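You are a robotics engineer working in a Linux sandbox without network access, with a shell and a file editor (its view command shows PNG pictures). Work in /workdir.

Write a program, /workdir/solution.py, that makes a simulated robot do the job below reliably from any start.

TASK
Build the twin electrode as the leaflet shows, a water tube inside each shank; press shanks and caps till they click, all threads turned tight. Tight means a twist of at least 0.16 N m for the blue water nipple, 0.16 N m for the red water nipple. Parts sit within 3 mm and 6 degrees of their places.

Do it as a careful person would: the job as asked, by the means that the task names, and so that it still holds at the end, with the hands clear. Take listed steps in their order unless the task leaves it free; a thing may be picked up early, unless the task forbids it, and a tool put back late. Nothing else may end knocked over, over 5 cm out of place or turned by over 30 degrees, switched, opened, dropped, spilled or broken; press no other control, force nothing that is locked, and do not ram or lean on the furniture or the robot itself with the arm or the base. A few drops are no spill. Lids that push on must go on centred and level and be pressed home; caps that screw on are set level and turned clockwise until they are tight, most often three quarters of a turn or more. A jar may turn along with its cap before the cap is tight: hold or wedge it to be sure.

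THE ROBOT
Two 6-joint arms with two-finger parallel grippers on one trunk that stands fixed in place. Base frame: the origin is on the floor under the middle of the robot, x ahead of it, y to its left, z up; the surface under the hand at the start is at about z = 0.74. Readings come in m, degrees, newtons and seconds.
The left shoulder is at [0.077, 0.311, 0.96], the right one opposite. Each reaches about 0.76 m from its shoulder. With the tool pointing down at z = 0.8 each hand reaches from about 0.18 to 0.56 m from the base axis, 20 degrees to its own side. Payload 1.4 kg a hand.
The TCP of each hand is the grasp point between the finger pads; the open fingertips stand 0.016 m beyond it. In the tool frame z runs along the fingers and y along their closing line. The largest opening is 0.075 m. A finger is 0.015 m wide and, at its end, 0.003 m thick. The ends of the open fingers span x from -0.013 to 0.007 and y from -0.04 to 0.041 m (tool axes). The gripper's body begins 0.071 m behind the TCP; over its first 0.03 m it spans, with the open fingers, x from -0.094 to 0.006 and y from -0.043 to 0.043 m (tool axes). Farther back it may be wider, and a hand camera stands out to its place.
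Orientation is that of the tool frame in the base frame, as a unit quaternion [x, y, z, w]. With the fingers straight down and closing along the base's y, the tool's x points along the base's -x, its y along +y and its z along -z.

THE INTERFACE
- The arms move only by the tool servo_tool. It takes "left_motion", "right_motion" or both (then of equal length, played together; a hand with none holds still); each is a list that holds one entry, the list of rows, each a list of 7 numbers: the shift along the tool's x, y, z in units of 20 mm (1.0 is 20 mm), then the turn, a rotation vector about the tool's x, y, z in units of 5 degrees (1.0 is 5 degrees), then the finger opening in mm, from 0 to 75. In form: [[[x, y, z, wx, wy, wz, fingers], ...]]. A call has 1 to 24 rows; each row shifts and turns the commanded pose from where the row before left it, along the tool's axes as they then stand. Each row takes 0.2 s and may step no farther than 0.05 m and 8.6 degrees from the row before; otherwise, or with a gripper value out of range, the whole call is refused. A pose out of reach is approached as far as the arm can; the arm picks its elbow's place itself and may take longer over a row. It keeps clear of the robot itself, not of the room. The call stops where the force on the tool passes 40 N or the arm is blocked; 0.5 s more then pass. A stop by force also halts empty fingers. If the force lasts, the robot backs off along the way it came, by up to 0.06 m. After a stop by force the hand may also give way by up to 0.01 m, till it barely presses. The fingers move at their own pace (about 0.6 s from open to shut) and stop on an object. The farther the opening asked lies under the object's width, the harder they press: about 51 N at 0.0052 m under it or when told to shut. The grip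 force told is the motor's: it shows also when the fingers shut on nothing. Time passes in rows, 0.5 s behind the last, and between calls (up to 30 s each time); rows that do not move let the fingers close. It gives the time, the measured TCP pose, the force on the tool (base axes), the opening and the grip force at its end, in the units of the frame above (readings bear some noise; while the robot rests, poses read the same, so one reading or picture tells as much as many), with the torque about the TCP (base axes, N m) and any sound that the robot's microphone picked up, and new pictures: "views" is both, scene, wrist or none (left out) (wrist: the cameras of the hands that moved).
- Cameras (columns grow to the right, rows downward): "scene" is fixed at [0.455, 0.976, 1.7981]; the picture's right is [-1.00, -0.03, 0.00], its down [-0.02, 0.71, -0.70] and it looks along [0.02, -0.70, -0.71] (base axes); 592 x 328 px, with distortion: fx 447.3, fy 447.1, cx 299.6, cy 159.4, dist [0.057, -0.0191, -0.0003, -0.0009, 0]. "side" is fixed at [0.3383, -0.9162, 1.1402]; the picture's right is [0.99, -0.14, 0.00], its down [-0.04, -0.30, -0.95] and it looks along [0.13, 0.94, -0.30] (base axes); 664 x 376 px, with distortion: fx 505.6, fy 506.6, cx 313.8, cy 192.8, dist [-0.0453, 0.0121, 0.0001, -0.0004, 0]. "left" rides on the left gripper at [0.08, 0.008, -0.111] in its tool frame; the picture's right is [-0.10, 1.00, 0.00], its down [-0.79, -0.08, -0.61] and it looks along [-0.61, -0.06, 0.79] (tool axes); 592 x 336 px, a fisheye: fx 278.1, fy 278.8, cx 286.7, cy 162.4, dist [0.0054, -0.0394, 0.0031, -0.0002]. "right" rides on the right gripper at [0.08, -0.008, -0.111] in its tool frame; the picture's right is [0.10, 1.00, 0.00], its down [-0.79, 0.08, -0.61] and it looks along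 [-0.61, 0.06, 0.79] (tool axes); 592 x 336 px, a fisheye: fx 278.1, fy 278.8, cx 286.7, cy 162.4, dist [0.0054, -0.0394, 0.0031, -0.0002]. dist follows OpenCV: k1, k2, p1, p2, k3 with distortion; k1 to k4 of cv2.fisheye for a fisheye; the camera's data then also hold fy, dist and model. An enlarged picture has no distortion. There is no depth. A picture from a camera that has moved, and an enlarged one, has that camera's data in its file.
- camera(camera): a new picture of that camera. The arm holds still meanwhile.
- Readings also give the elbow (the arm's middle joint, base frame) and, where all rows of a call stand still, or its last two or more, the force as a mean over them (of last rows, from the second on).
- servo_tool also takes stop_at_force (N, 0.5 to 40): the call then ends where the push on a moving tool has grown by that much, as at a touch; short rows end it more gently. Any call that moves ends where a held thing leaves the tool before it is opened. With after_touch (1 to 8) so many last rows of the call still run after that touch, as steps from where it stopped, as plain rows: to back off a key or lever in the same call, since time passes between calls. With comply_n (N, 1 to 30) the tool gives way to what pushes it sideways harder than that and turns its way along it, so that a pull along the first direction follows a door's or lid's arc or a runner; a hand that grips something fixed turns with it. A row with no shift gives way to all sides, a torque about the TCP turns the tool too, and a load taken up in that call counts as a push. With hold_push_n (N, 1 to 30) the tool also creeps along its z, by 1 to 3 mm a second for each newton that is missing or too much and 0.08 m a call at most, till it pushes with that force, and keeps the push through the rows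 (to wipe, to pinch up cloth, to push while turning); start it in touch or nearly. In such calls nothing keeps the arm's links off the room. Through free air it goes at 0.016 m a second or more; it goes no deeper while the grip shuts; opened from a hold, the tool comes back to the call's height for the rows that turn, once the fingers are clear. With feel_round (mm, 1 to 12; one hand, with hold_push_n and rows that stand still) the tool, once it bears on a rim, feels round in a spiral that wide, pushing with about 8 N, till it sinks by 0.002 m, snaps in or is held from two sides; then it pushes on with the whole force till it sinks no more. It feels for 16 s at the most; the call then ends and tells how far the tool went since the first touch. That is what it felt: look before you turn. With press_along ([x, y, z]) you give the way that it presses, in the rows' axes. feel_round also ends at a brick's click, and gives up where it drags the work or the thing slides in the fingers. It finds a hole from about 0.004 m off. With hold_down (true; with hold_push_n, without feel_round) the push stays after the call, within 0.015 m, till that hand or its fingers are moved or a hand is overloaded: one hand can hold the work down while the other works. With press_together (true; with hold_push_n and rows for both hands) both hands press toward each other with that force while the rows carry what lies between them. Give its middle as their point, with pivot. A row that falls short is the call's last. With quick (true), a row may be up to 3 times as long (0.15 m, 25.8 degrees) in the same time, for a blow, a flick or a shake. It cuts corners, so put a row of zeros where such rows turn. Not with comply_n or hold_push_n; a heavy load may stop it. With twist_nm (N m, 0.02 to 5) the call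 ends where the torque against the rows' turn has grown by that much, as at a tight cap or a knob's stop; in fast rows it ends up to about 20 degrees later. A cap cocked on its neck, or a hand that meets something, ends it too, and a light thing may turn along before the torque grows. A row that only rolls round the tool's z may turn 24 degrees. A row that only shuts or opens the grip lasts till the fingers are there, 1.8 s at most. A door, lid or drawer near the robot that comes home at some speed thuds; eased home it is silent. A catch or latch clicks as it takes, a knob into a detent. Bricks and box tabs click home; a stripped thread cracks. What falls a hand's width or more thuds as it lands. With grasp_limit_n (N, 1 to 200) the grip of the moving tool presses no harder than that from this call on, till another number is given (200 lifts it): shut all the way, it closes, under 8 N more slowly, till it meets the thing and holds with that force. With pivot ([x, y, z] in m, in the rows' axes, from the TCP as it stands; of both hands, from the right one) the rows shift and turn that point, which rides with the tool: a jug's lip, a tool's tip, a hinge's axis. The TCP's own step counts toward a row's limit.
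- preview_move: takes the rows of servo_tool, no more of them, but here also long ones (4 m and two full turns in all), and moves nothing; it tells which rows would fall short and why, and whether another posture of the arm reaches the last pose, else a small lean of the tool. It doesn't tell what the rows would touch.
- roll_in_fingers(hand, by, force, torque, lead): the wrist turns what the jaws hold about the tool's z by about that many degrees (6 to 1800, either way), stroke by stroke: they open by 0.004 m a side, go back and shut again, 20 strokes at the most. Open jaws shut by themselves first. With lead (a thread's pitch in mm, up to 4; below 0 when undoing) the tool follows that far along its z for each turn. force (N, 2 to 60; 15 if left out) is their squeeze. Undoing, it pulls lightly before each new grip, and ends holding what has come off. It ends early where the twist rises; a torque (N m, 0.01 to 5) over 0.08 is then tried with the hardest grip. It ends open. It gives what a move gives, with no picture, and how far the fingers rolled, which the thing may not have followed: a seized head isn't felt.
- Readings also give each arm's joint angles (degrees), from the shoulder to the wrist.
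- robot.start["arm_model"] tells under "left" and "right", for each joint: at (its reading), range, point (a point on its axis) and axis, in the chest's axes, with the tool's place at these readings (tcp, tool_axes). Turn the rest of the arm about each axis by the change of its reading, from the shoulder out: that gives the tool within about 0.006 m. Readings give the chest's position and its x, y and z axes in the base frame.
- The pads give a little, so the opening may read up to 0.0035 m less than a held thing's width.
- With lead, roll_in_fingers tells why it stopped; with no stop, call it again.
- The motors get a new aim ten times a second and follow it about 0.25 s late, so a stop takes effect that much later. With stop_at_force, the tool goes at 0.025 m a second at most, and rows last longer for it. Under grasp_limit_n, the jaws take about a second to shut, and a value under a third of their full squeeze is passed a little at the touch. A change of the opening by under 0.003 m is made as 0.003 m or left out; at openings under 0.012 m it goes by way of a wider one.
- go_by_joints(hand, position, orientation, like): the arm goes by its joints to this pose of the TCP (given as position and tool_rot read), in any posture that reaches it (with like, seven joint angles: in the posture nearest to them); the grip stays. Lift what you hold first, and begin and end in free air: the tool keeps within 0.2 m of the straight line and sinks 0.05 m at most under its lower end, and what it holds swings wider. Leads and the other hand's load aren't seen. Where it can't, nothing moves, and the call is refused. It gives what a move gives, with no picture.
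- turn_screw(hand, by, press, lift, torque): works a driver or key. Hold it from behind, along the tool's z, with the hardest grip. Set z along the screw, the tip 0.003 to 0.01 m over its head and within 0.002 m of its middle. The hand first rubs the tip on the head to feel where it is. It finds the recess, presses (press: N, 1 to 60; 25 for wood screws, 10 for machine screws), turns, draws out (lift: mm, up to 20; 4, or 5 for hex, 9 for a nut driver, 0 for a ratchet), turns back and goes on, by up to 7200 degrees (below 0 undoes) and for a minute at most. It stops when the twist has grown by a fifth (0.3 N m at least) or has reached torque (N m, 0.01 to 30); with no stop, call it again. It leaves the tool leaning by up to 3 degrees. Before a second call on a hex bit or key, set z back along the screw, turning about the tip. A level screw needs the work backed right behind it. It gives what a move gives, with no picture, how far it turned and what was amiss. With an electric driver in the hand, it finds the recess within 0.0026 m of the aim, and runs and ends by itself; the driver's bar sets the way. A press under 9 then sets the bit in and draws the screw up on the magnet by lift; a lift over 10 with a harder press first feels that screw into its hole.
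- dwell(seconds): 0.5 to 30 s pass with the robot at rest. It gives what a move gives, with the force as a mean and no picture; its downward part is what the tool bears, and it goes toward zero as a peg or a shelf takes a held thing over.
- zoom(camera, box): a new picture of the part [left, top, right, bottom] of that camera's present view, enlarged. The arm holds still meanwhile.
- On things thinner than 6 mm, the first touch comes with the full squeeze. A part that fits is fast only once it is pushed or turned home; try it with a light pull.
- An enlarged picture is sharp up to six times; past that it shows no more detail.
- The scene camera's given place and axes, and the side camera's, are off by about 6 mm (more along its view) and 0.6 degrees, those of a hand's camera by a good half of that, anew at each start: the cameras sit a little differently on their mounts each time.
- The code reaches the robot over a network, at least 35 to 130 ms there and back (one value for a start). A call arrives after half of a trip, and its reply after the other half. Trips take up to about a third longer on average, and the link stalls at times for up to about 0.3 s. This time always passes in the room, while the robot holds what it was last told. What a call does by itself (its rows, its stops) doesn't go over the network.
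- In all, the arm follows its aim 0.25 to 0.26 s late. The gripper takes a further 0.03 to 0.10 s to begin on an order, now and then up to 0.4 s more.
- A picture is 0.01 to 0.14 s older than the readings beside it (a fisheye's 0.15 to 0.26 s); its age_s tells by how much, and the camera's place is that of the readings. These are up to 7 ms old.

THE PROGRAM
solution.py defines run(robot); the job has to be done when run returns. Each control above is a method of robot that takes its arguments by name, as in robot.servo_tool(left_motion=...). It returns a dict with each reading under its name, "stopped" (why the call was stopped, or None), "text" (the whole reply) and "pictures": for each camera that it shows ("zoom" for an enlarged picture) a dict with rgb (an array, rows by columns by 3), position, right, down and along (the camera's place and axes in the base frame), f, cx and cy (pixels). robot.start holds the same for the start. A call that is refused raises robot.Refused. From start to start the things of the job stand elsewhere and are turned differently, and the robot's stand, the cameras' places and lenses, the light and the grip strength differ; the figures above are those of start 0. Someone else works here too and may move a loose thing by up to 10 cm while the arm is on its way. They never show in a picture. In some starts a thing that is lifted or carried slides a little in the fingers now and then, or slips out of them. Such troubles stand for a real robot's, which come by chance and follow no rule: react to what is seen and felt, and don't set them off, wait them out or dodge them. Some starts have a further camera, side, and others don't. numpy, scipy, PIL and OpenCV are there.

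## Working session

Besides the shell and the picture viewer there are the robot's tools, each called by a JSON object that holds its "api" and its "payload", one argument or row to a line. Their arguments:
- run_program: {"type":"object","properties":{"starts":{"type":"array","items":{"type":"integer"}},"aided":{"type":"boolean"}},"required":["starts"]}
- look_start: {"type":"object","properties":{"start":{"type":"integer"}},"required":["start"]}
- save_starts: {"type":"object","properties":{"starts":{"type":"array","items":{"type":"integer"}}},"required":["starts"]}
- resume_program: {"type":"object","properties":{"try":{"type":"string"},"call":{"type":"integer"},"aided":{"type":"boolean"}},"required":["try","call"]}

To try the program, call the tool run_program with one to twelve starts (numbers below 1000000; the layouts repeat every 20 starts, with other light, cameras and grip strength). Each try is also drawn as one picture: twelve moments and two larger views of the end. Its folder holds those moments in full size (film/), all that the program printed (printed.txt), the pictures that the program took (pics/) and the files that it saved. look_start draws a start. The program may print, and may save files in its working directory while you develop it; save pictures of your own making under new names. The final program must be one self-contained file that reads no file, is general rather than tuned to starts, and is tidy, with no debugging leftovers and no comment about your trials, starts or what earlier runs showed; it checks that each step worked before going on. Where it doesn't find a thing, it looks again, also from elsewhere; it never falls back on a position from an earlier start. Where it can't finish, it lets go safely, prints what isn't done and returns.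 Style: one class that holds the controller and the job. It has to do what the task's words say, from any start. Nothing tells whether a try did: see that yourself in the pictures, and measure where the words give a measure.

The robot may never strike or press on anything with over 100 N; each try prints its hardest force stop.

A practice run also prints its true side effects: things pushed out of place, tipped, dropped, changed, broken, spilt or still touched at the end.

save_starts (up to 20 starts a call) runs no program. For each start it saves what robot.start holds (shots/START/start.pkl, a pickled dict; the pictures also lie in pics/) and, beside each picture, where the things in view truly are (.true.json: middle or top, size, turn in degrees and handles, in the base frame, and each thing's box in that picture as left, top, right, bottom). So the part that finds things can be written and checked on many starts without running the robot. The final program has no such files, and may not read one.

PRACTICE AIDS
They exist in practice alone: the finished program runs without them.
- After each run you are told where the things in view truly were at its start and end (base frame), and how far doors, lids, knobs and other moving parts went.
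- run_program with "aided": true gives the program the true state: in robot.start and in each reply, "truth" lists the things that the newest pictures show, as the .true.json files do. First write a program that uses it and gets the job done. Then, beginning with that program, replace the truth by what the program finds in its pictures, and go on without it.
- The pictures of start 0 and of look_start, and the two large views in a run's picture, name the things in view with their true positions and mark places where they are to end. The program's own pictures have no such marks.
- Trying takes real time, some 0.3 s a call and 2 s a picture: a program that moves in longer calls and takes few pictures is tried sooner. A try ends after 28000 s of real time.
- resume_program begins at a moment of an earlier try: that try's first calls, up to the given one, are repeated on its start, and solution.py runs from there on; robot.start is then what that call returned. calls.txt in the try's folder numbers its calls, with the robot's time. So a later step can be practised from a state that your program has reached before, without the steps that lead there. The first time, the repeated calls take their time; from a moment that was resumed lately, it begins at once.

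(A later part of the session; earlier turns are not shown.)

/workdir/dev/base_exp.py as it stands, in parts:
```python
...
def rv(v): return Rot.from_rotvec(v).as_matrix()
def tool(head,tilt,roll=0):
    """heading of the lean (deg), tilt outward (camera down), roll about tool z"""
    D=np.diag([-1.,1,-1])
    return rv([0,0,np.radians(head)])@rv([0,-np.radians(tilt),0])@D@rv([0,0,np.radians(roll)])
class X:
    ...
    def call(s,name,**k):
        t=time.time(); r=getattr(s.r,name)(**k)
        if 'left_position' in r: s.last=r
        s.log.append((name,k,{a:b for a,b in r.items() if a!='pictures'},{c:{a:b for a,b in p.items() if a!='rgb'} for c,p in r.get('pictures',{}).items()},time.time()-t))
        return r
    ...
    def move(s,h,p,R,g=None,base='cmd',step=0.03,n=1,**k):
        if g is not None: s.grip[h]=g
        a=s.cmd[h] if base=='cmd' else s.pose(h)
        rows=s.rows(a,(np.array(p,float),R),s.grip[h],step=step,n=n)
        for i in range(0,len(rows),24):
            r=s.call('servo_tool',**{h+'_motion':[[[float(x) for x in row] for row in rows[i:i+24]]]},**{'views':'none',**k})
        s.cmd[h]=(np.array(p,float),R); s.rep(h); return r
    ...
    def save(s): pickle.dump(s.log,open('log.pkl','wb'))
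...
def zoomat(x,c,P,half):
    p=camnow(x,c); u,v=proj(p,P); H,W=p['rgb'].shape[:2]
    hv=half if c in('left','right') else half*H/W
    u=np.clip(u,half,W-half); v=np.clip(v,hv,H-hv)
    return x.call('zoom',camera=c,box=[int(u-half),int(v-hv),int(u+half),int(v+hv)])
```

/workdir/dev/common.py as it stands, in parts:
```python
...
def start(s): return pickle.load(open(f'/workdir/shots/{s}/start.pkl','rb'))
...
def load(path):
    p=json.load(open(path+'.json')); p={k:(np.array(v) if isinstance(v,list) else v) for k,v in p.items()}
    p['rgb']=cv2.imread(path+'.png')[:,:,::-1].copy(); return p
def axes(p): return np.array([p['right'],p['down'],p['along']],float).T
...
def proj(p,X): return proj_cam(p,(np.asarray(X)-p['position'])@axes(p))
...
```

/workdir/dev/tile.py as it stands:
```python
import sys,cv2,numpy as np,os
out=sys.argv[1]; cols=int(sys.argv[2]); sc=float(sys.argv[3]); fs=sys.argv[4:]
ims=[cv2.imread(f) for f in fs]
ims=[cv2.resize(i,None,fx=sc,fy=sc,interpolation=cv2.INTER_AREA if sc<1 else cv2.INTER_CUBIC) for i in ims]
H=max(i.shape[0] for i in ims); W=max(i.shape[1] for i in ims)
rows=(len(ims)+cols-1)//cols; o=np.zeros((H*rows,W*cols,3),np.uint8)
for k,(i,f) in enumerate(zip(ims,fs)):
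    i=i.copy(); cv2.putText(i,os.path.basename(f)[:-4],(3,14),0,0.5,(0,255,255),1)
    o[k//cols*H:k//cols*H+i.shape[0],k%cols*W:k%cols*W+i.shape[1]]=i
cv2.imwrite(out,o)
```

View /workdir/dev/t.png

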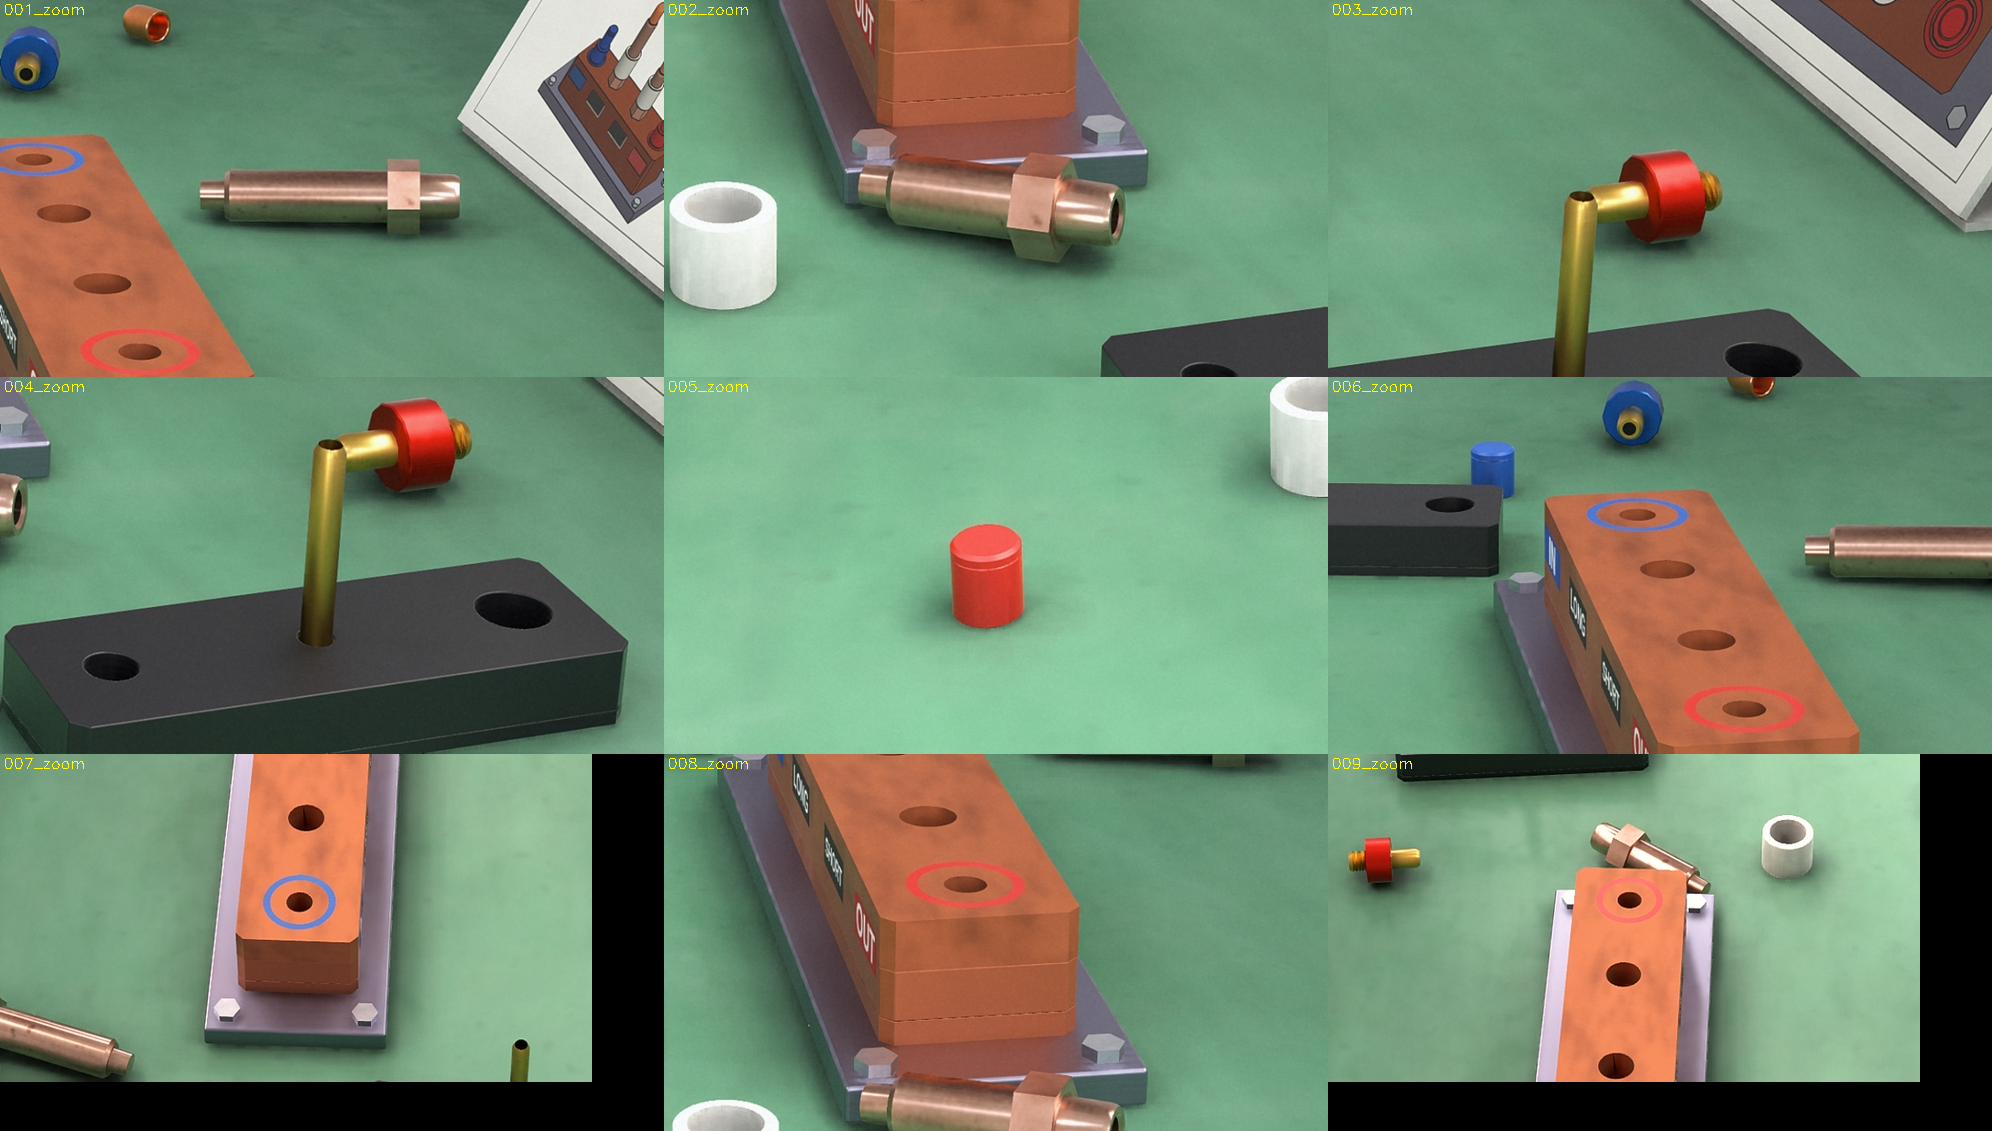

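View /workdir/dev/t2.png

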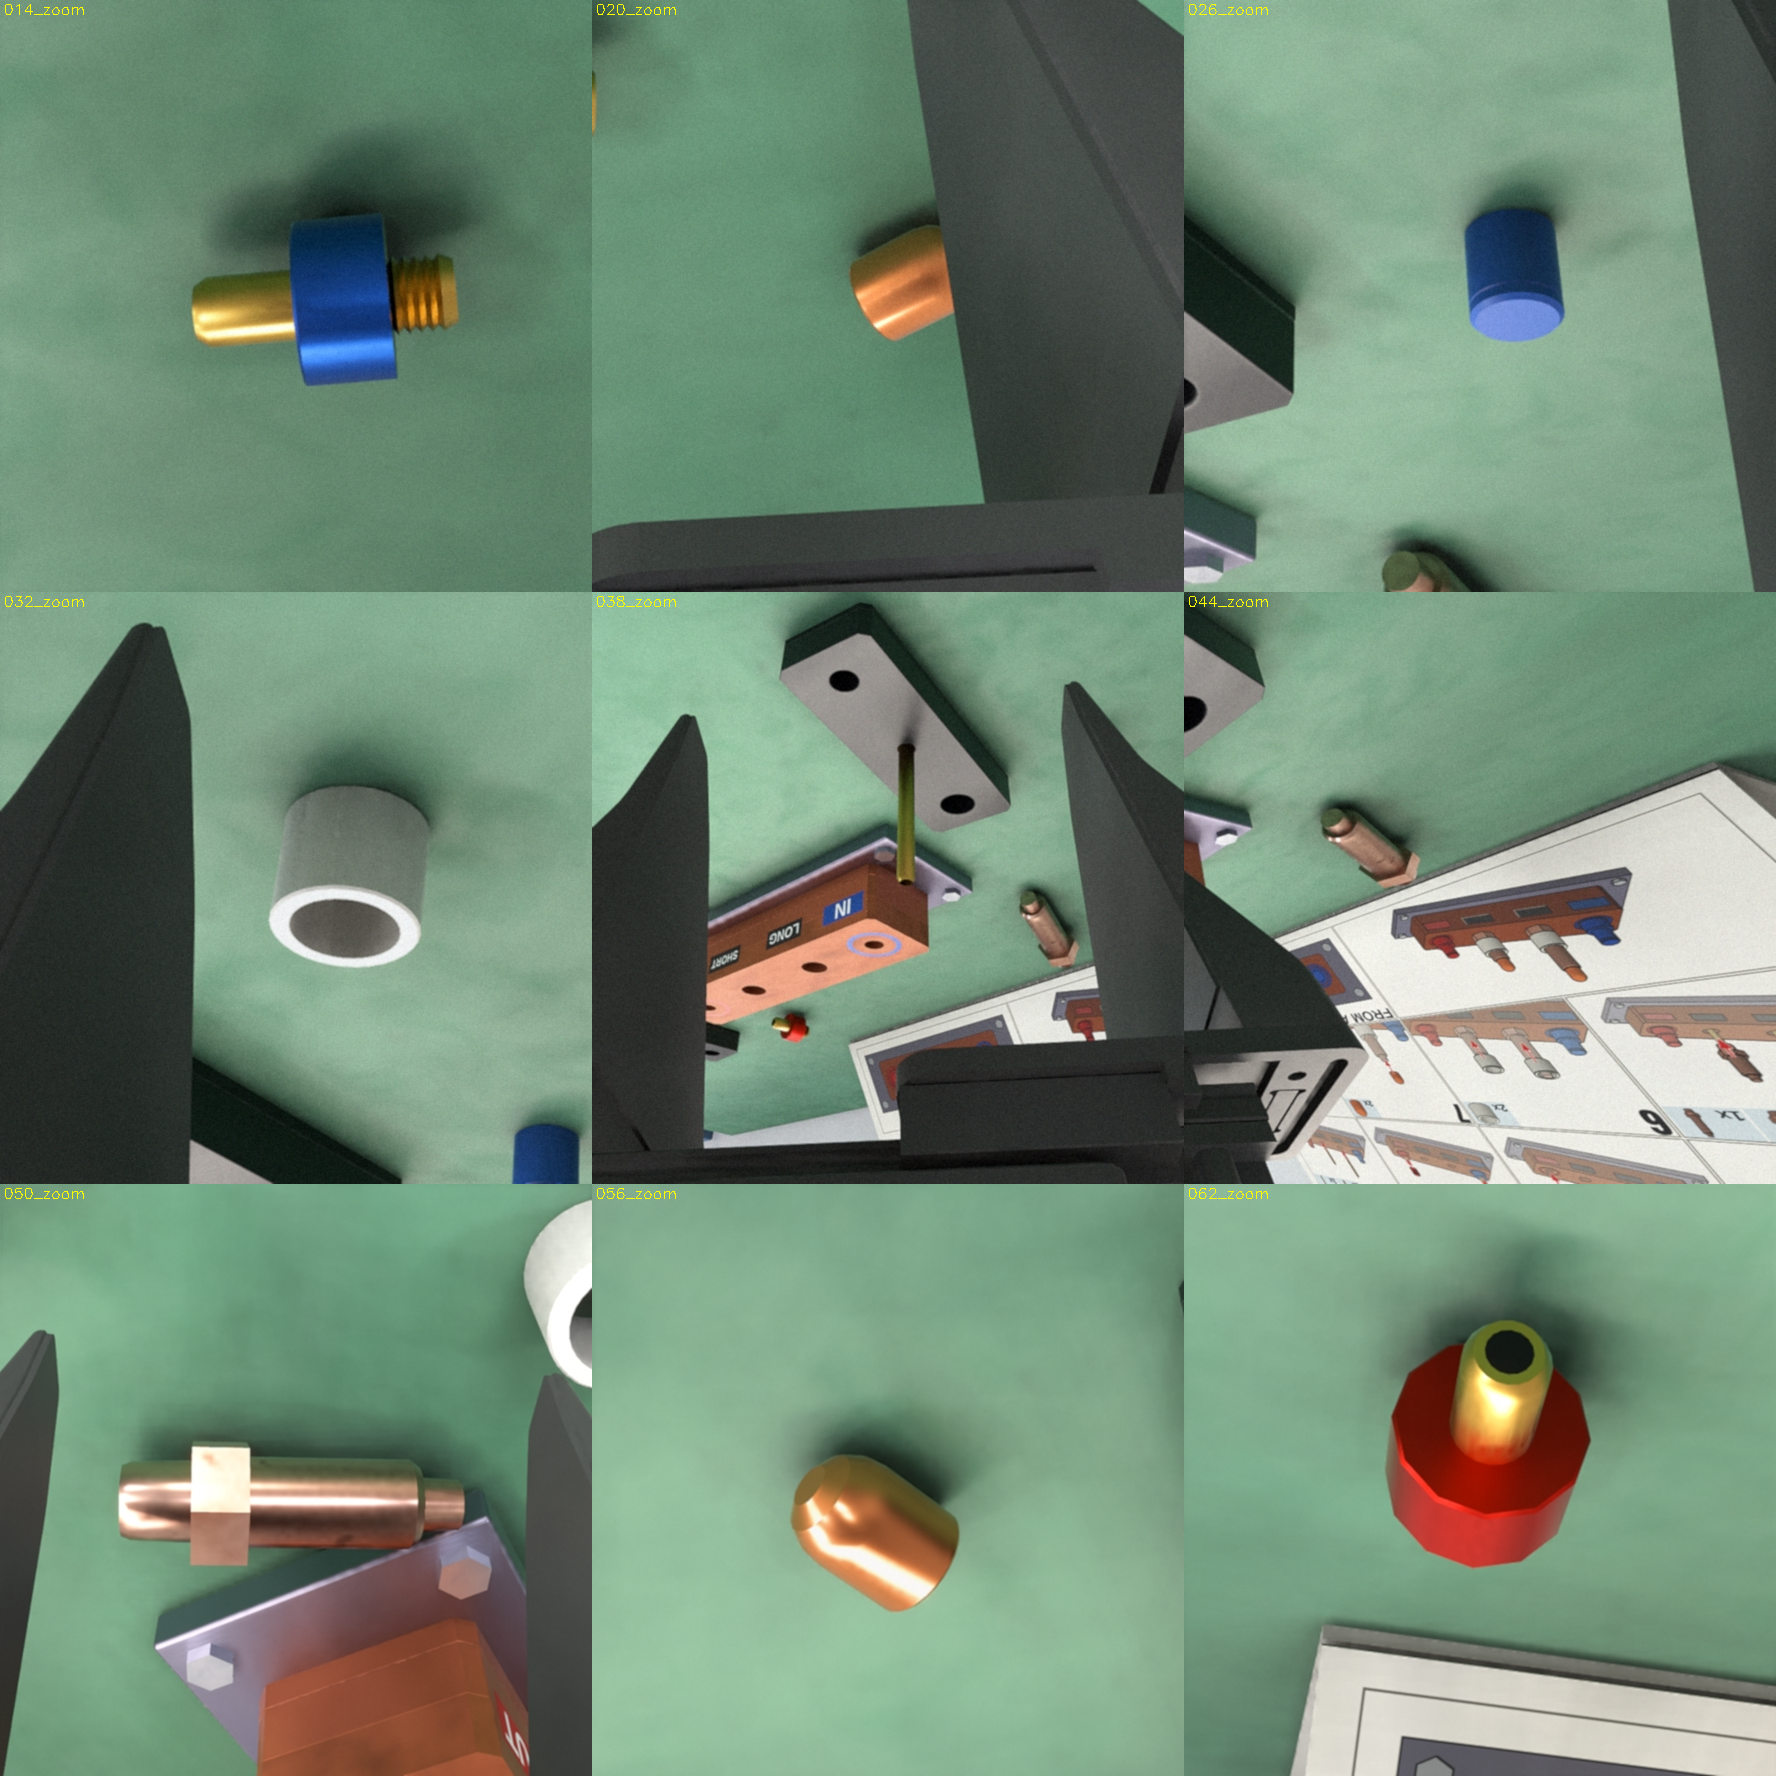

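```bash
cd /workdir; cat > dev/hgeo.py <<'EOF'
from common import *
from scipy.optimize import least_squares
D='/workdir/runs/004_start0/pics/'; E='/workdir/runs/003_start0/pics/'
def ray(p,uv): 
    d=axes(p)@np.array([(uv[0]-p['cx'])/p['f'],(uv[1]-p['cy'])/p['f'],1]); return p['position'],d/np.linalg.norm(d)
def tri(obs):
    A=0;b=0
    for f,uv in obs:
        o,d=ray(load(f),uv); M=np.eye(3)-np.outer(d,d); A=A+M; b=b+M@o
    return np.linalg.solve(A,b)
def onz(f,uv,z):
    o,d=ray(load(f),uv); return o+d*(z-o[2])/d[2]
print('blue',tri([(D+'006_zoom',(309,137)),(D+'007_zoom',(299,148))]))
print('long',tri([(D+'006_zoom',(339,192)),(D+'007_zoom',(306,64))]))
print('short',tri([(D+'006_zoom',(378,263)),(D+'009_zoom',(295,220))]))
print('red',tri([(D+'006_zoom',(416,332)),(D+'009_zoom',(301,146))]))
for n,f,uv,z in [('plate',7,(205,274),.748),('plate',7,(386,282),.748),('plate',9,(229,136),.748),('plate',9,(385,141),.748),('platebot',7,(205,287),.74),('top',7,(237,178),.79),('top',7,(243,185),.79),('top',7,(354,187),.79),('top',7,(360,182),.79),('top',9,(249,120),.79),('top',9,(358,121),.79),
  ('blue',7,(299,148),.79),('long',7,(306,64),.79),('short',9,(295,220),.79),('red',9,(301,146),.79),('ring',7,(263,148),.79),('ring',7,(336,148),.79),('hole',7,(286,148),.79),('hole',7,(312.5,148),.79),('hole',7,(288,64),.79),('hole',7,(324,64),.79),('bolt',7,(227,252),.753),('bolt',7,(364,258),.753)]:
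    print(n,onz(D+'%03d_zoom'%f,uv,z))
p=load(D+'008_zoom'); print(p['f'],p['position'],p['along'])
for uv in [(229,168),(229,292),(229,218),(229,268),(483,313),(483,340)]:
    o,d=ray(p,uv); y=-0.111 if uv[0]<400 else -0.136; print(uv,o+d*(y-o[1])/d[1])
EOF
python3 dev/hgeo.py
```

```text
blue [0.5266 0.0952 0.7894]
long [0.5266 0.0381 0.7891]
short [ 0.5267 -0.0283  0.7889]
red [ 0.5267 -0.0852  0.7887]
plate [0.5752 0.142  0.748 ]
plate [0.4857 0.1439 0.748 ]
plate [ 0.5744 -0.136   0.748 ]
plate [ 0.4861 -0.135   0.748 ]
platebot [0.5754 0.1438 0.74  ]
top [0.5597 0.1151 0.79  ]
top [0.5564 0.1195 0.79  ]
top [0.5022 0.1189 0.79  ]
top [0.4994 0.1156 0.79  ]
top [ 0.5596 -0.1047  0.79  ]
top [ 0.5001 -0.1059  0.79  ]
blue [0.5305 0.0946 0.79  ]
long [0.5302 0.0378 0.79  ]
short [ 0.5303 -0.0284  0.79  ]
red [ 0.5301 -0.085   0.79  ]
ring [0.5483 0.0953 0.79  ]
ring [0.5122 0.094  0.79  ]
hole [0.5369 0.0949 0.79  ]
hole [0.5238 0.0944 0.79  ]
hole [0.5394 0.0381 0.79  ]
hole [0.5211 0.0375 0.79  ]
bolt [0.5649 0.1317 0.753 ]
bolt [0.497  0.1332 0.753 ]
3014.3 [ 0.3383 -0.9162  1.1402] [ 0.1287  0.9441 -0.3036]
(229, 168) [ 0.4961 -0.111   0.7884]
(229, 292) [ 0.4967 -0.111   0.7483]
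(229, 218) [ 0.4963 -0.111   0.7723]
(229, 268) [ 0.4966 -0.111   0.7561]
(483, 313) [ 0.5678 -0.136   0.7487]
(483, 340) [ 0.5682 -0.136   0.74  ]
```

```bash
cd /workdir; cat > dev/hgeo2.py <<'EOF'
from common import *
from scipy.optimize import least_squares
E='/workdir/runs/003_start0/pics/'; D='/workdir/runs/004_start0/pics/'
# hand picked points, holder frame
def pnp(f,pts):
    p=load(f); X=np.array([a for a,b in pts],float); U=np.array([b for a,b in pts],float)
    K=np.array([[p['f'],0,p['cx']],[0,p['f'],p['cy']],[0,0,1]])
    R0=axes(p).T; t0=R0@(np.array([0.532,0.001,0.74])-p['position'])
    ok,r,t=cv2.solvePnP(X,U,K,None,cv2.Rodrigues(R0)[0],t0.reshape(3,1),True)
    R=cv2.Rodrigues(r)[0]; q=dict(p); q['position']=(-R.T@t).ravel(); q['right'],q['down'],q['along']=R
    print('res',np.abs(proj(q,X)-U).max(),'dpos',q['position']+[0.532,0.001,0.74]-p['position'],'drot',np.degrees(Rot.from_matrix(R.T@R0).as_rotvec()))
    return q
H=0.048
q=pnp(E+'049_zoom',[((0,.09,H),(373,288)),((0,.033,H),(282,336)),((0,-.033,H),(197,382)),((-.045,.139,.008),(409,117)),((.045,.139,.008),(475,247)),((-.045,-.139,.008),(50,367))])
q=pnp(E+'054_zoom',[((0,.09,H),(399,159)),((0,.033,H),(269,227)),((0,-.033,H),(162,284)),((0,-.09,H),(92,321)),((.045,.139,.008),(543,82)),((-.045,-.139,.008),(0,236))])
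def plane(q,uv,ax,val):
    d=axes(q)@np.array([(uv[0]-q['cx'])/q['f'],(uv[1]-q['cy'])/q['f'],1]); o=q['position']; return o+d*(val-o[ax])/d[ax]
for uv in [(402,12),(412,40),(311,112),(303,84),(247,122),(254,145),(188,193),(182,168),(126,203),(131,222),(87,255),(84,233),(52,257),(56,273),(22,298)]: print(uv,plane(q,uv,0,-.03))
for uv in [(428,57),(444,59),(490,163),(486,177),(20,318),(453,140),(348,172),(446,142),(418,153),(380,165),(291,222),(247,232)]: print(uv,plane(q,uv,2,H))
EOF
cd dev; python3 hgeo2.py
```

```text
res 1.1960938194625896 dpos [ 0.0072  0.0044 -0.0043] drot [ 1.5495 -0.2945 -2.507 ]
res 12.218304356955173 dpos [ 0.0202  0.0173 -0.0005] drot [-0.3933  3.0652 -4.5926]
(402, 12) [-0.03    0.1091  0.0298]
(412, 40) [-0.03    0.1106  0.0429]
(311, 112) [-0.03    0.0765  0.0448]
(303, 84) [-0.03    0.0738  0.0304]
(247, 122) [-0.03    0.0488  0.0294]
(254, 145) [-0.03    0.0524  0.0426]
(188, 193) [-0.03    0.0182  0.0445]
(182, 168) [-0.03    0.0133  0.0291]
(126, 203) [-0.03   -0.0255  0.0259]
(131, 222) [-0.03   -0.0195  0.0394]
(87, 255) [-0.03   -0.0543  0.0413]
(84, 233) [-0.03   -0.0609  0.0256]
(52, 257) [-0.03   -0.0924  0.026 ]
(56, 273) [-0.03   -0.0841  0.0393]
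(22, 298) [-0.03   -0.1212  0.0407]
(428, 57) [-0.0265  0.1132  0.048 ]
(444, 59) [-0.0232  0.1165  0.048 ]
(490, 163) [0.0237 0.1161 0.048 ]
(486, 177) [0.0297 0.113  0.048 ]
(20, 318) [-0.0253 -0.1313  0.048 ]
(453, 140) [0.0056 0.1091 0.048 ]
(348, 172) [-0.004   0.0744  0.048 ]
(446, 142) [0.0049 0.107  0.048 ]
(418, 153) [0.0035 0.0977 0.048 ]
(380, 165) [0.0002 0.085  0.048 ]
(291, 222) [0.005  0.0417 0.048 ]
(247, 232) [-0.0015  0.0231  0.048 ]
```

```bash
cd /workdir; cat > dev/vis1.py <<'EOF'
from common import *
from types import SimpleNamespace as NS
def pose(p=(0,0,0),w=(0,0,0)):
    T=np.eye(4); T[:3,:3]=cv2.Rodrigues(np.array(w,float))[0]; T[:3,3]=p; return T
def inv(T):
    I=np.eye(4); I[:3,:3]=T[:3,:3].T; I[:3,3]=-T[:3,:3].T@T[:3,3]; return I
def app(T,X): return X@T[:3,:3].T+T[:3,3]
def mkview(p):
    T=np.eye(4); u,_,vt=np.linalg.svd(axes(p)); T[:3,:3]=u@vt; T[:3,3]=p['position']
    lab=cv2.cvtColor(p['rgb'].astype(np.float32)/255,cv2.COLOR_RGB2Lab)*np.float32([0.8,1,1])
    return NS(rgb=p['rgb'],lab=cv2.GaussianBlur(lab,(0,0),0.8),T=T,f=p['f'],c=np.array([p['cx'],p['cy']]))
def pix(v,X): return X[...,:2]/np.maximum(X[...,2:],1e-3)*v.f+v.c
G=dict(H=.048,L=.114,W=.03,C=.004,PL=.139,PW=.045,PH=.008,y1=.033,y2=.09,r1=.009,r2=.0065,ri=.015,ro=.018,lw=.017,lz0=.028,lz1=.043)
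def holder_edges(eye,g=G,step=.004):
    P=[];T=[];K=[]
    def seg(a,b,k,n):
        a=np.array(a,float);b=np.array(b,float); t=(np.arange(n)+.5)/n; P.append(a+t[:,None]*(b-a)); T.append(np.tile((b-a)/np.linalg.norm(b-a),(n,1))); K.extend([k]*n)
    def circ(y,r,k,n):
        a=np.arange(n)*2*np.pi/n; P.append(np.c_[r*np.cos(a),y+r*np.sin(a),a*0+g['H']]); T.append(np.c_[-np.sin(a),np.cos(a),a*0]); K.extend([k]*n)
    W,L,C,H=g['W'],g['L'],g['C'],g['H']
    poly=np.array([(W,-L+C),(W,L-C),(W-C,L),(-W+C,L),(-W,L-C),(-W,-L+C),(-W+C,-L),(W-C,-L)])
    cnt=[50,2,14,2,50,2,14,2]
    nrm=np.array([(1,0),(1,1),(0,1),(-1,1),(-1,0),(-1,-1),(0,-1),(1,-1)])
    vis=[nrm[i]@(eye[:2]-np.array([(.03,0),(.028,.112),(0,.114),(-.028,.112),(-.03,0),(-.028,-.112),(0,-.114),(.028,-.112)][i]))>0 for i in range(8)]
    for i in range(8):
        a,b=poly[i],poly[(i+1)%8]
        seg([*a,H],[*b,H],'top',cnt[i])
        if vis[i]: seg([*a,g['PH']],[*b,g['PH']],'foot',cnt[i])
        if vis[i]!=vis[i-1]: seg([*a,g['PH']],[*a,H],'vert',10)
    pl=np.array([(g['PW'],-g['PL']),(g['PW'],g['PL']),(-g['PW'],g['PL']),(-g['PW'],-g['PL'])])
    for i in range(4): seg([*pl[i],g['PH']],[*pl[(i+1)%4],g['PH']],'plate',[50,18][i%2])
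    for s in(-1,1):
        circ(s*g['y1'],g['r1'],'h1',20); circ(s*g['y2'],g['r2'],'h2',16)
    circ(g['y2'],g['ri'],'ring',24); circ(g['y2'],g['ro'],'ring',24)
    if vis[4]:
        for y in(g['y2'],g['y1'],-g['y1'],-g['y2']):
            a,b=y-g['lw'],y+g['lw']
            for z in(g['lz0'],g['lz1']): seg([-W,a,z],[-W,b,z],'lab',8)
            for yy in(a,b): seg([-W,yy,g['lz0']],[-W,yy,g['lz1']],'lab',6)
    return np.vstack(P),np.vstack(T),np.array(K)
def hidden_box(P,eye,lo,hi):
    d=eye-P; d=np.where(np.abs(d)<1e-9,1e-9,d); a=(lo-P)/d; b=(hi-P)/d
    return np.maximum(np.minimum(a,b).max(1),0)<np.minimum(np.maximum(a,b).min(1),1)
def holder_out(eye,g=G):
    P,T,K=holder_edges(eye,g); P0=holder_edges(eye,G)[0]
    k=~hidden_box(P0,eye,np.array([-.028,-.112,0]),np.array([.028,.112,.046])); return P[k],T[k],K[k]
def img_edges(v,M,P,T):
    X=app(M,P); uv=pix(v,X); t=pix(v,X+1e-4*T@M[:3,:3].T)-uv; t/=np.linalg.norm(t,axis=1,keepdims=True)+1e-12
    return uv,np.c_[-t[:,1],t[:,0]],X[:,2]>0.02
def coarse(v,uv,n,reach,turns,k=4):
    im=cv2.resize(v.lab,None,fx=1/k,fy=1/k,interpolation=cv2.INTER_AREA)
    gx=cv2.Sobel(im,cv2.CV_32F,1,0)/8; gy=cv2.Sobel(im,cv2.CV_32F,0,1)/8
    xx=(gx*gx).sum(2); yy=(gy*gy).sum(2); xy=(gx*gy).sum(2); mag=np.sqrt(xx+yy); ang=0.5*np.arctan2(2*xy,xx-yy); s=mag/(mag+3)
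    r=int(reach/k); pad=2*r+1
    maps=np.array([np.pad(cv2.GaussianBlur(s*np.cos(ang-b*np.pi/12)**8,(0,0),1.0),pad,constant_values=0.1) for b in range(12)])
    c=uv.mean(0); best=(-1,)
    for a in np.radians(turns):
      R=np.array([[np.cos(a),-np.sin(a)],[np.sin(a),np.cos(a)]]); b=np.round((np.arctan2(n[:,1],n[:,0])+a)/np.pi*12).astype(int)%12
      for sc in (0.96,1,1.04):
        w=(uv-c)@R.T*sc+c; q=np.round((w+.5)/k-.5).astype(int); q[:,0]=np.clip(q[:,0],-r-1,im.shape[1]+r); q[:,1]=np.clip(q[:,1],-r-1,im.shape[0]+r); q+=pad
        S=sum(maps[bi,y-r:y+r+1,x-r:x+r+1] for bi,(x,y) in zip(b,q))/len(q)
        i,j=np.unravel_index(S.argmax(),S.shape)
        if S[i,j]>best[0]: best=(S[i,j],w+k*np.array([j-r,i-r]))
    return best
def match(v,uv,n,reach):
    t=np.arange(-reach-1.,reach+1.01,0.5 if reach<8 else 1.0); dt=t[1]-t[0]
    tan=np.c_[n[:,1],-n[:,0]]; prof=0
    for o in(-1.5,0,1.5):
        q=(uv[:,None]+t[None,:,None]*n[:,None]+o*tan[:,None]).astype(np.float32); prof=prof+cv2.remap(v.lab,q[...,0],q[...,1],cv2.INTER_LINEAR,borderMode=cv2.BORDER_REPLICATE)/3
    g=np.linalg.norm(prof[:,2:]-prof[:,:-2],axis=2)/(2*dt); t=t[1:-1]
    pk=np.zeros_like(g,bool); pk[:,1:-1]=(g[:,1:-1]>=g[:,:-2])&(g[:,1:-1]>g[:,2:])
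    s=pk*g/(g+3)*np.exp(-0.5*(t/reach)**2); i=np.clip(s.argmax(1),1,len(t)-2); r=np.arange(len(uv))
    a,b,c=g[r,i-1],g[r,i],g[r,i+1]; off=t[i]+dt*np.clip(0.5*(a-c)/np.minimum(a-2*b+c,-1e-6),-1,1)
    h,w=v.lab.shape[:2]; ins=(uv>3).all(1)&(uv<[w-4,h-4]).all(1)
    return uv+off[:,None]*n, ins*pk[r,i]*np.clip((b-0.6)/2.5,0,1)
def gn(res,x,sig,w,scale,it=4):
    for _ in range(it):
        r=res(x); J=np.stack([(res(x+np.eye(len(x))[i]*sig[i]*1e-3)-r)/1e-3 for i in range(len(x))],1)
        W=w/(1+(r/scale)**2)**2/scale**2
        A=J.T@(J*W[:,None])+np.eye(len(x)); x=x-sig*np.linalg.solve(A,J.T@(W*r)+x/sig)
    return x,np.linalg.inv(A)*np.outer(sig,sig)
def fit_holder(v,TH,reach=90,mask=None,g=G):
    M0=inv(v.T)@TH; sig=np.array([.01,.01,.01,.06,.06,.06]); x=np.zeros(6)
    M=lambda x: pose(x[:3],x[3:])@M0
    def pts(x):
        P,T,K=holder_out(inv(M(x))[:3,3],g); uv,n,ok=img_edges(v,M(x),P,T); h,w=v.lab.shape[:2]
        ok&=(uv>-20).all(1)&(uv<[w+20,h+20]).all(1); return P[ok],uv[ok],n[ok]
    for rc,turns in((reach,[-4,-2,0,2,4]),(20,[-1,0,1])):
        P,uv,n=pts(x); s,tg=coarse(v,uv[::2],n[::2],rc,turns); P=P[::2]
        x,_=gn(lambda x:(pix(v,app(M(x),P))-tg).ravel(),x,sig,np.ones(2*len(P))*0.2,40)
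    for rc in(16,12,8,5,3,2):
        P,uv,n=pts(x); tg,w=match(v,uv,n,rc)
        f=lambda x:((pix(v,app(M(x),P))-tg)*n).sum(1)
        x,C=gn(f,x,sig,w,rc*0.5)
    r=f(x); return M(x),s,(w*(np.abs(r)<1)).sum()/len(w),np.median(np.abs(r[w>.5]))
def draw(v,M,P,im=None,col=(0,255,255)):
    im=v.rgb[:,:,::-1].copy() if im is None else im
    for u in pix(v,app(M,P)):
        if np.abs(u).max()<1e4: cv2.circle(im,(int(u[0]*16),int(u[1]*16)),12,col,-1,cv2.LINE_AA,4)
    return im
EOF
cat > dev/hgeo3.py <<'EOF'
from vis1 import *
E='/workdir/runs/003_start0/pics/'; D='/workdir/runs/004_start0/pics/'
fs=[E+'049_zoom',E+'054_zoom',E+'058_zoom',D+'006_zoom',D+'007_zoom',D+'008_zoom',D+'009_zoom',D+'038_zoom','/workdir/runs/002_start0/pics/008_zoom']
TH=pose([.529,.005,.74]); V=[mkview(load(f)) for f in fs]; Ms=[]
for v in V:
    M,s,q,e=fit_holder(v,TH); Ms.append(M); print(round(s,2),round(q,2),round(e,2))
keys=[k for k in G if k not in('y2','H')]; g=dict(G); x=np.zeros(len(keys)+6*len(V)); sig=np.r_[[.003]*len(keys),np.tile([.01]*3+[.05]*3,len(V))]
def un(x): return {**G,**{k:G[k]+x[i] for i,k in enumerate(keys)}},[pose(x[len(keys)+6*i:][:3],x[len(keys)+6*i+3:][:3])@M for i,M in enumerate(Ms)]
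for rc in(8,6,4,3,2,2):
    g,MM=un(x); obs=[]
    for v,M in zip(V,MM):
        eye=inv(M)[:3,3]; P,T,K=holder_out(eye,g); uv,n,ok=img_edges(v,M,P,T); tg,w=match(v,uv,n,rc); obs.append((eye,tg,n,w*ok))
    def f(x):
        g,MM=un(x); return np.concatenate([((pix(v,app(M,holder_out(o[0],g)[0]))-o[1])*o[2]).sum(1) for v,M,o in zip(V,MM,obs)])
    x,C=gn(f,x,sig,np.concatenate([o[3] for o in obs]),rc*.5,2)
g,MM=un(x); print({k:round(float(v)*1e3,2) for k,v in g.items()})
for i,(v,M) in enumerate(zip(V,MM)):
    cv2.imwrite(f'/tmp/h{i}.png',draw(v,M,holder_out(inv(M)[:3,3],g)[0])); Tc=TH@inv(M); print(Tc[:3,3]-v.T[:3,3],np.degrees(Rot.from_matrix(Tc[:3,:3]@v.T[:3,:3].T).as_rotvec()))
EOF
cd dev; time python3 hgeo3.py; python3 tile.py t.png 3 1 /tmp/h{0,1,2,7,3,4}.png
```

```text
0.52 0.63 0.39
0.55 0.65 0.31
0.5 0.54 0.25
0.53 0.75 0.28
0.64 0.64 0.41
0.48 0.69 0.36
0.61 0.78 0.37
0.43 0.6 0.46
0.62 0.9 0.29
{'H': 48.0, 'L': 115.03, 'W': 29.97, 'C': 4.24, 'PL': 139.14, 'PW': 45.08, 'PH': 8.35, 'y1': 33.03, 'y2': 90.0, 'r1': 8.97, 'r2': 6.29, 'ri': 14.23, 'ro': 17.98, 'lw': 17.99, 'lz0': 26.7, 'lz1': 40.71}
[ 0.0084  0.01   -0.0057] [ 0.9709  0.2543 -2.6491]
[ 0.008   0.0108 -0.0073] [ 1.8121 -0.1085 -2.5161]
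[ 0.0082  0.0111 -0.0078] [ 2.621  -0.4259 -1.911 ]
[ 0.0076  0.0092 -0.0042] [ 0.0299  0.0832 -0.0562]
[ 0.0072 -0.0004  0.0028] [0.1391 0.612  0.1273]
[ 0.0076  0.0094 -0.0032] [-0.0315  0.1103 -0.0659]
[0.0035 0.0024 0.0049] [0.1119 0.4916 0.2043]
[ 0.0098  0.0065 -0.0068] [-0.2038 -0.3717 -2.8295]
[0.0044 0.0015 0.0055] [0.1586 0.5154 0.1701]
real	0m12.270s
user	0m13.465s
sys	0m0.108s
```

View /workdir/dev/t.png

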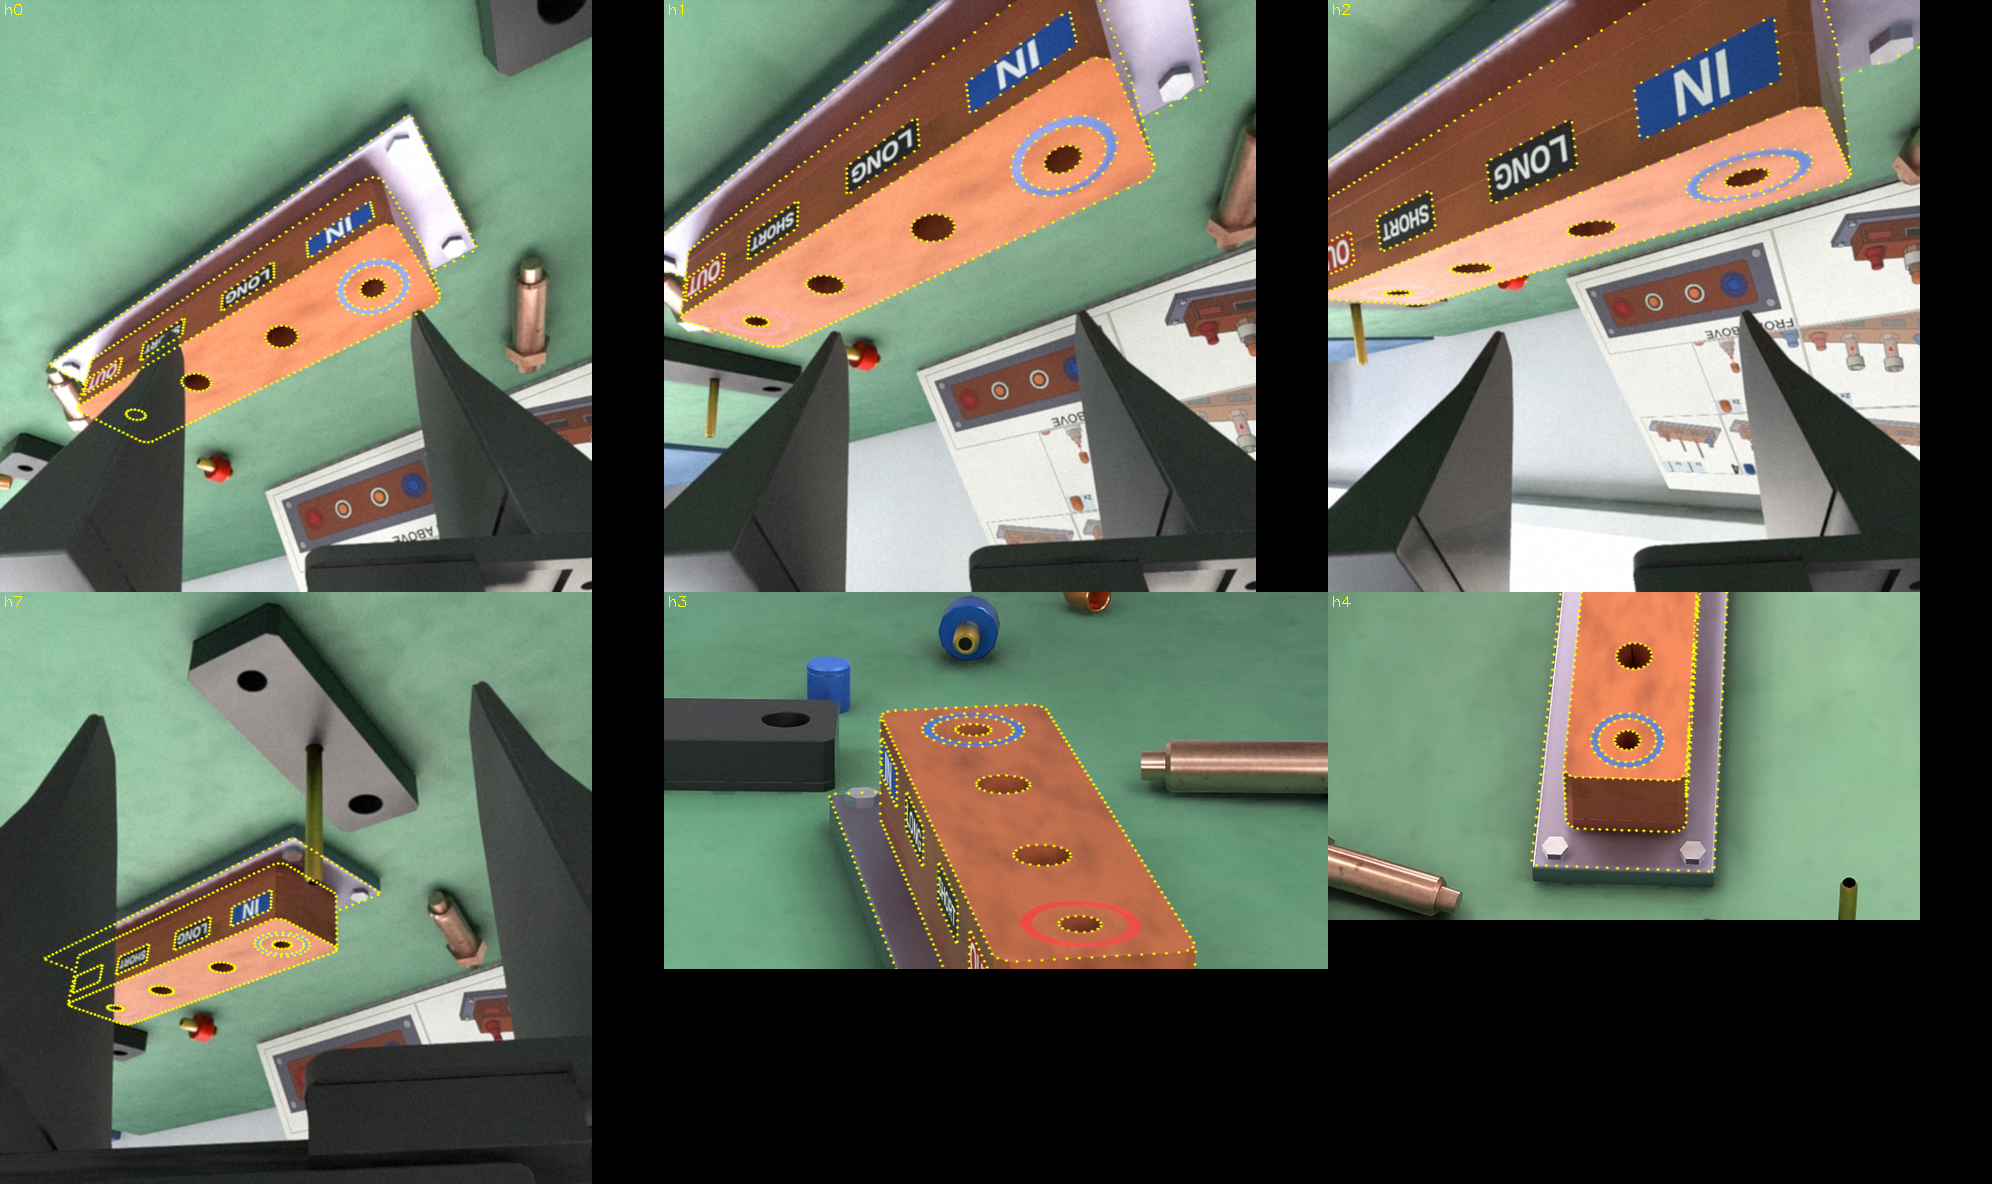

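```bash
cd /workdir; cat >> dev/base_exp.py <<'EOF'
def ik(h,p,R):
    s=-1 if h=='left' else 1
    W=np.array(p)-R@[0.044,0,0.1663]-[0.06,-0.3*s,0.96]; a1=np.arctan2(W[1],W[0]); M=rv([0,0,-a1])@R
    a6=-np.arcsin(M[1,2]); th=np.arctan2(M[0,2],M[2,2])%(2*np.pi); a7=np.arctan2(M[1,0],M[1,1])
    r=np.hypot(W[0],W[1])-0.02-0.074*np.sin(th); z=W[2]-0.074*np.cos(th); l1=.264; l2=np.hypot(.06,.245); d=np.hypot(r,z)
    c=(d*d-l1*l1-l2*l2)/(2*l1*l2)
    if c>np.cos(np.radians(12)): return None
    e=np.arccos(c); q2=np.arctan2(r,z)-np.arctan2(l2*np.sin(e),l1+l2*np.cos(e)); q4=e+np.arctan2(.06,.245)
    q=np.degrees([a1,q2,q4,th-q2-q4,a6,a7])
    return q if abs(q[3])<85 and abs(q[4])<85 and abs(q[5])<115 and q[2]<170 else None
EOF
python3 - <<'EOF' > /tmp/hold.txt
import pickle
H=pickle.load(open('/workdir/dev/holders.pkl','rb'))
import sys; sys.path.insert(0,'/workdir/dev')
from common import *
print('HOLD=',{tuple(np.round(start(s)['left_position'],3).tolist()):[float(round(x,3)) for x in H[s][0]] for s in range(20)})
EOF
cat dev/base_exp.py /tmp/hold.txt > solution.py; cat >> solution.py <<'EOF'
def run(robot):
    x=X(robot); x.rep=lambda h:None
    k=min(HOLD,key=lambda k:np.linalg.norm(np.array(k)-robot.start['left_position'])); C=np.array([*HOLD[k],0.775])
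    rng=np.random.default_rng(1)
    for h,s in(('left',1),('right',-1)):
        x.move(h,[0.25,0.42*s,1.0],tool(0,0))
    zoomat(x,'scene',C,75); zoomat(x,'side',C,90)
    for h,s in(('left',1),('right',-1)):
        n=0; tries=0
        while n<16 and tries<20000:
            tries+=1
            tilt=rng.uniform(-35,58); az=np.degrees(np.arctan2(C[1]-0.3*s,C[0]-.06)); R=tool(az+rng.uniform(-75,75),tilt,rng.uniform(-15,15))
            p=np.array([rng.uniform(.3,.6),C[1]+rng.uniform(-.25,.25),rng.uniform(.88,.96)])
            if p[1]*s<-0.15 or ik(h,p,R) is None: continue
            cam=p+R@[.08,0,-.111]; d=R.T@(C-cam); D=np.linalg.norm(d); a=np.degrees(np.arctan2(-d[0],d[2])); b=np.degrees(np.arcsin(d[1]/D))
            if not(12<a<36 and abs(b)<14 and D<0.33): continue
            p0,R0=x.cmd[h]; w=Rot.from_matrix(R0.T@R).as_rotvec()
            if any(ik(h,p0+(p-p0)*t,R0@rv(w*t)) is None for t in np.linspace(0,1,8)): continue
            x.move(h,p,R); x.call('dwell',seconds=0.5); zoomat(x,h,C,165); n+=1
        x.move(h,[0.25,0.42*s,1.0],tool(0,0))
    x.save()
EOF
```

```text
(no output)
```

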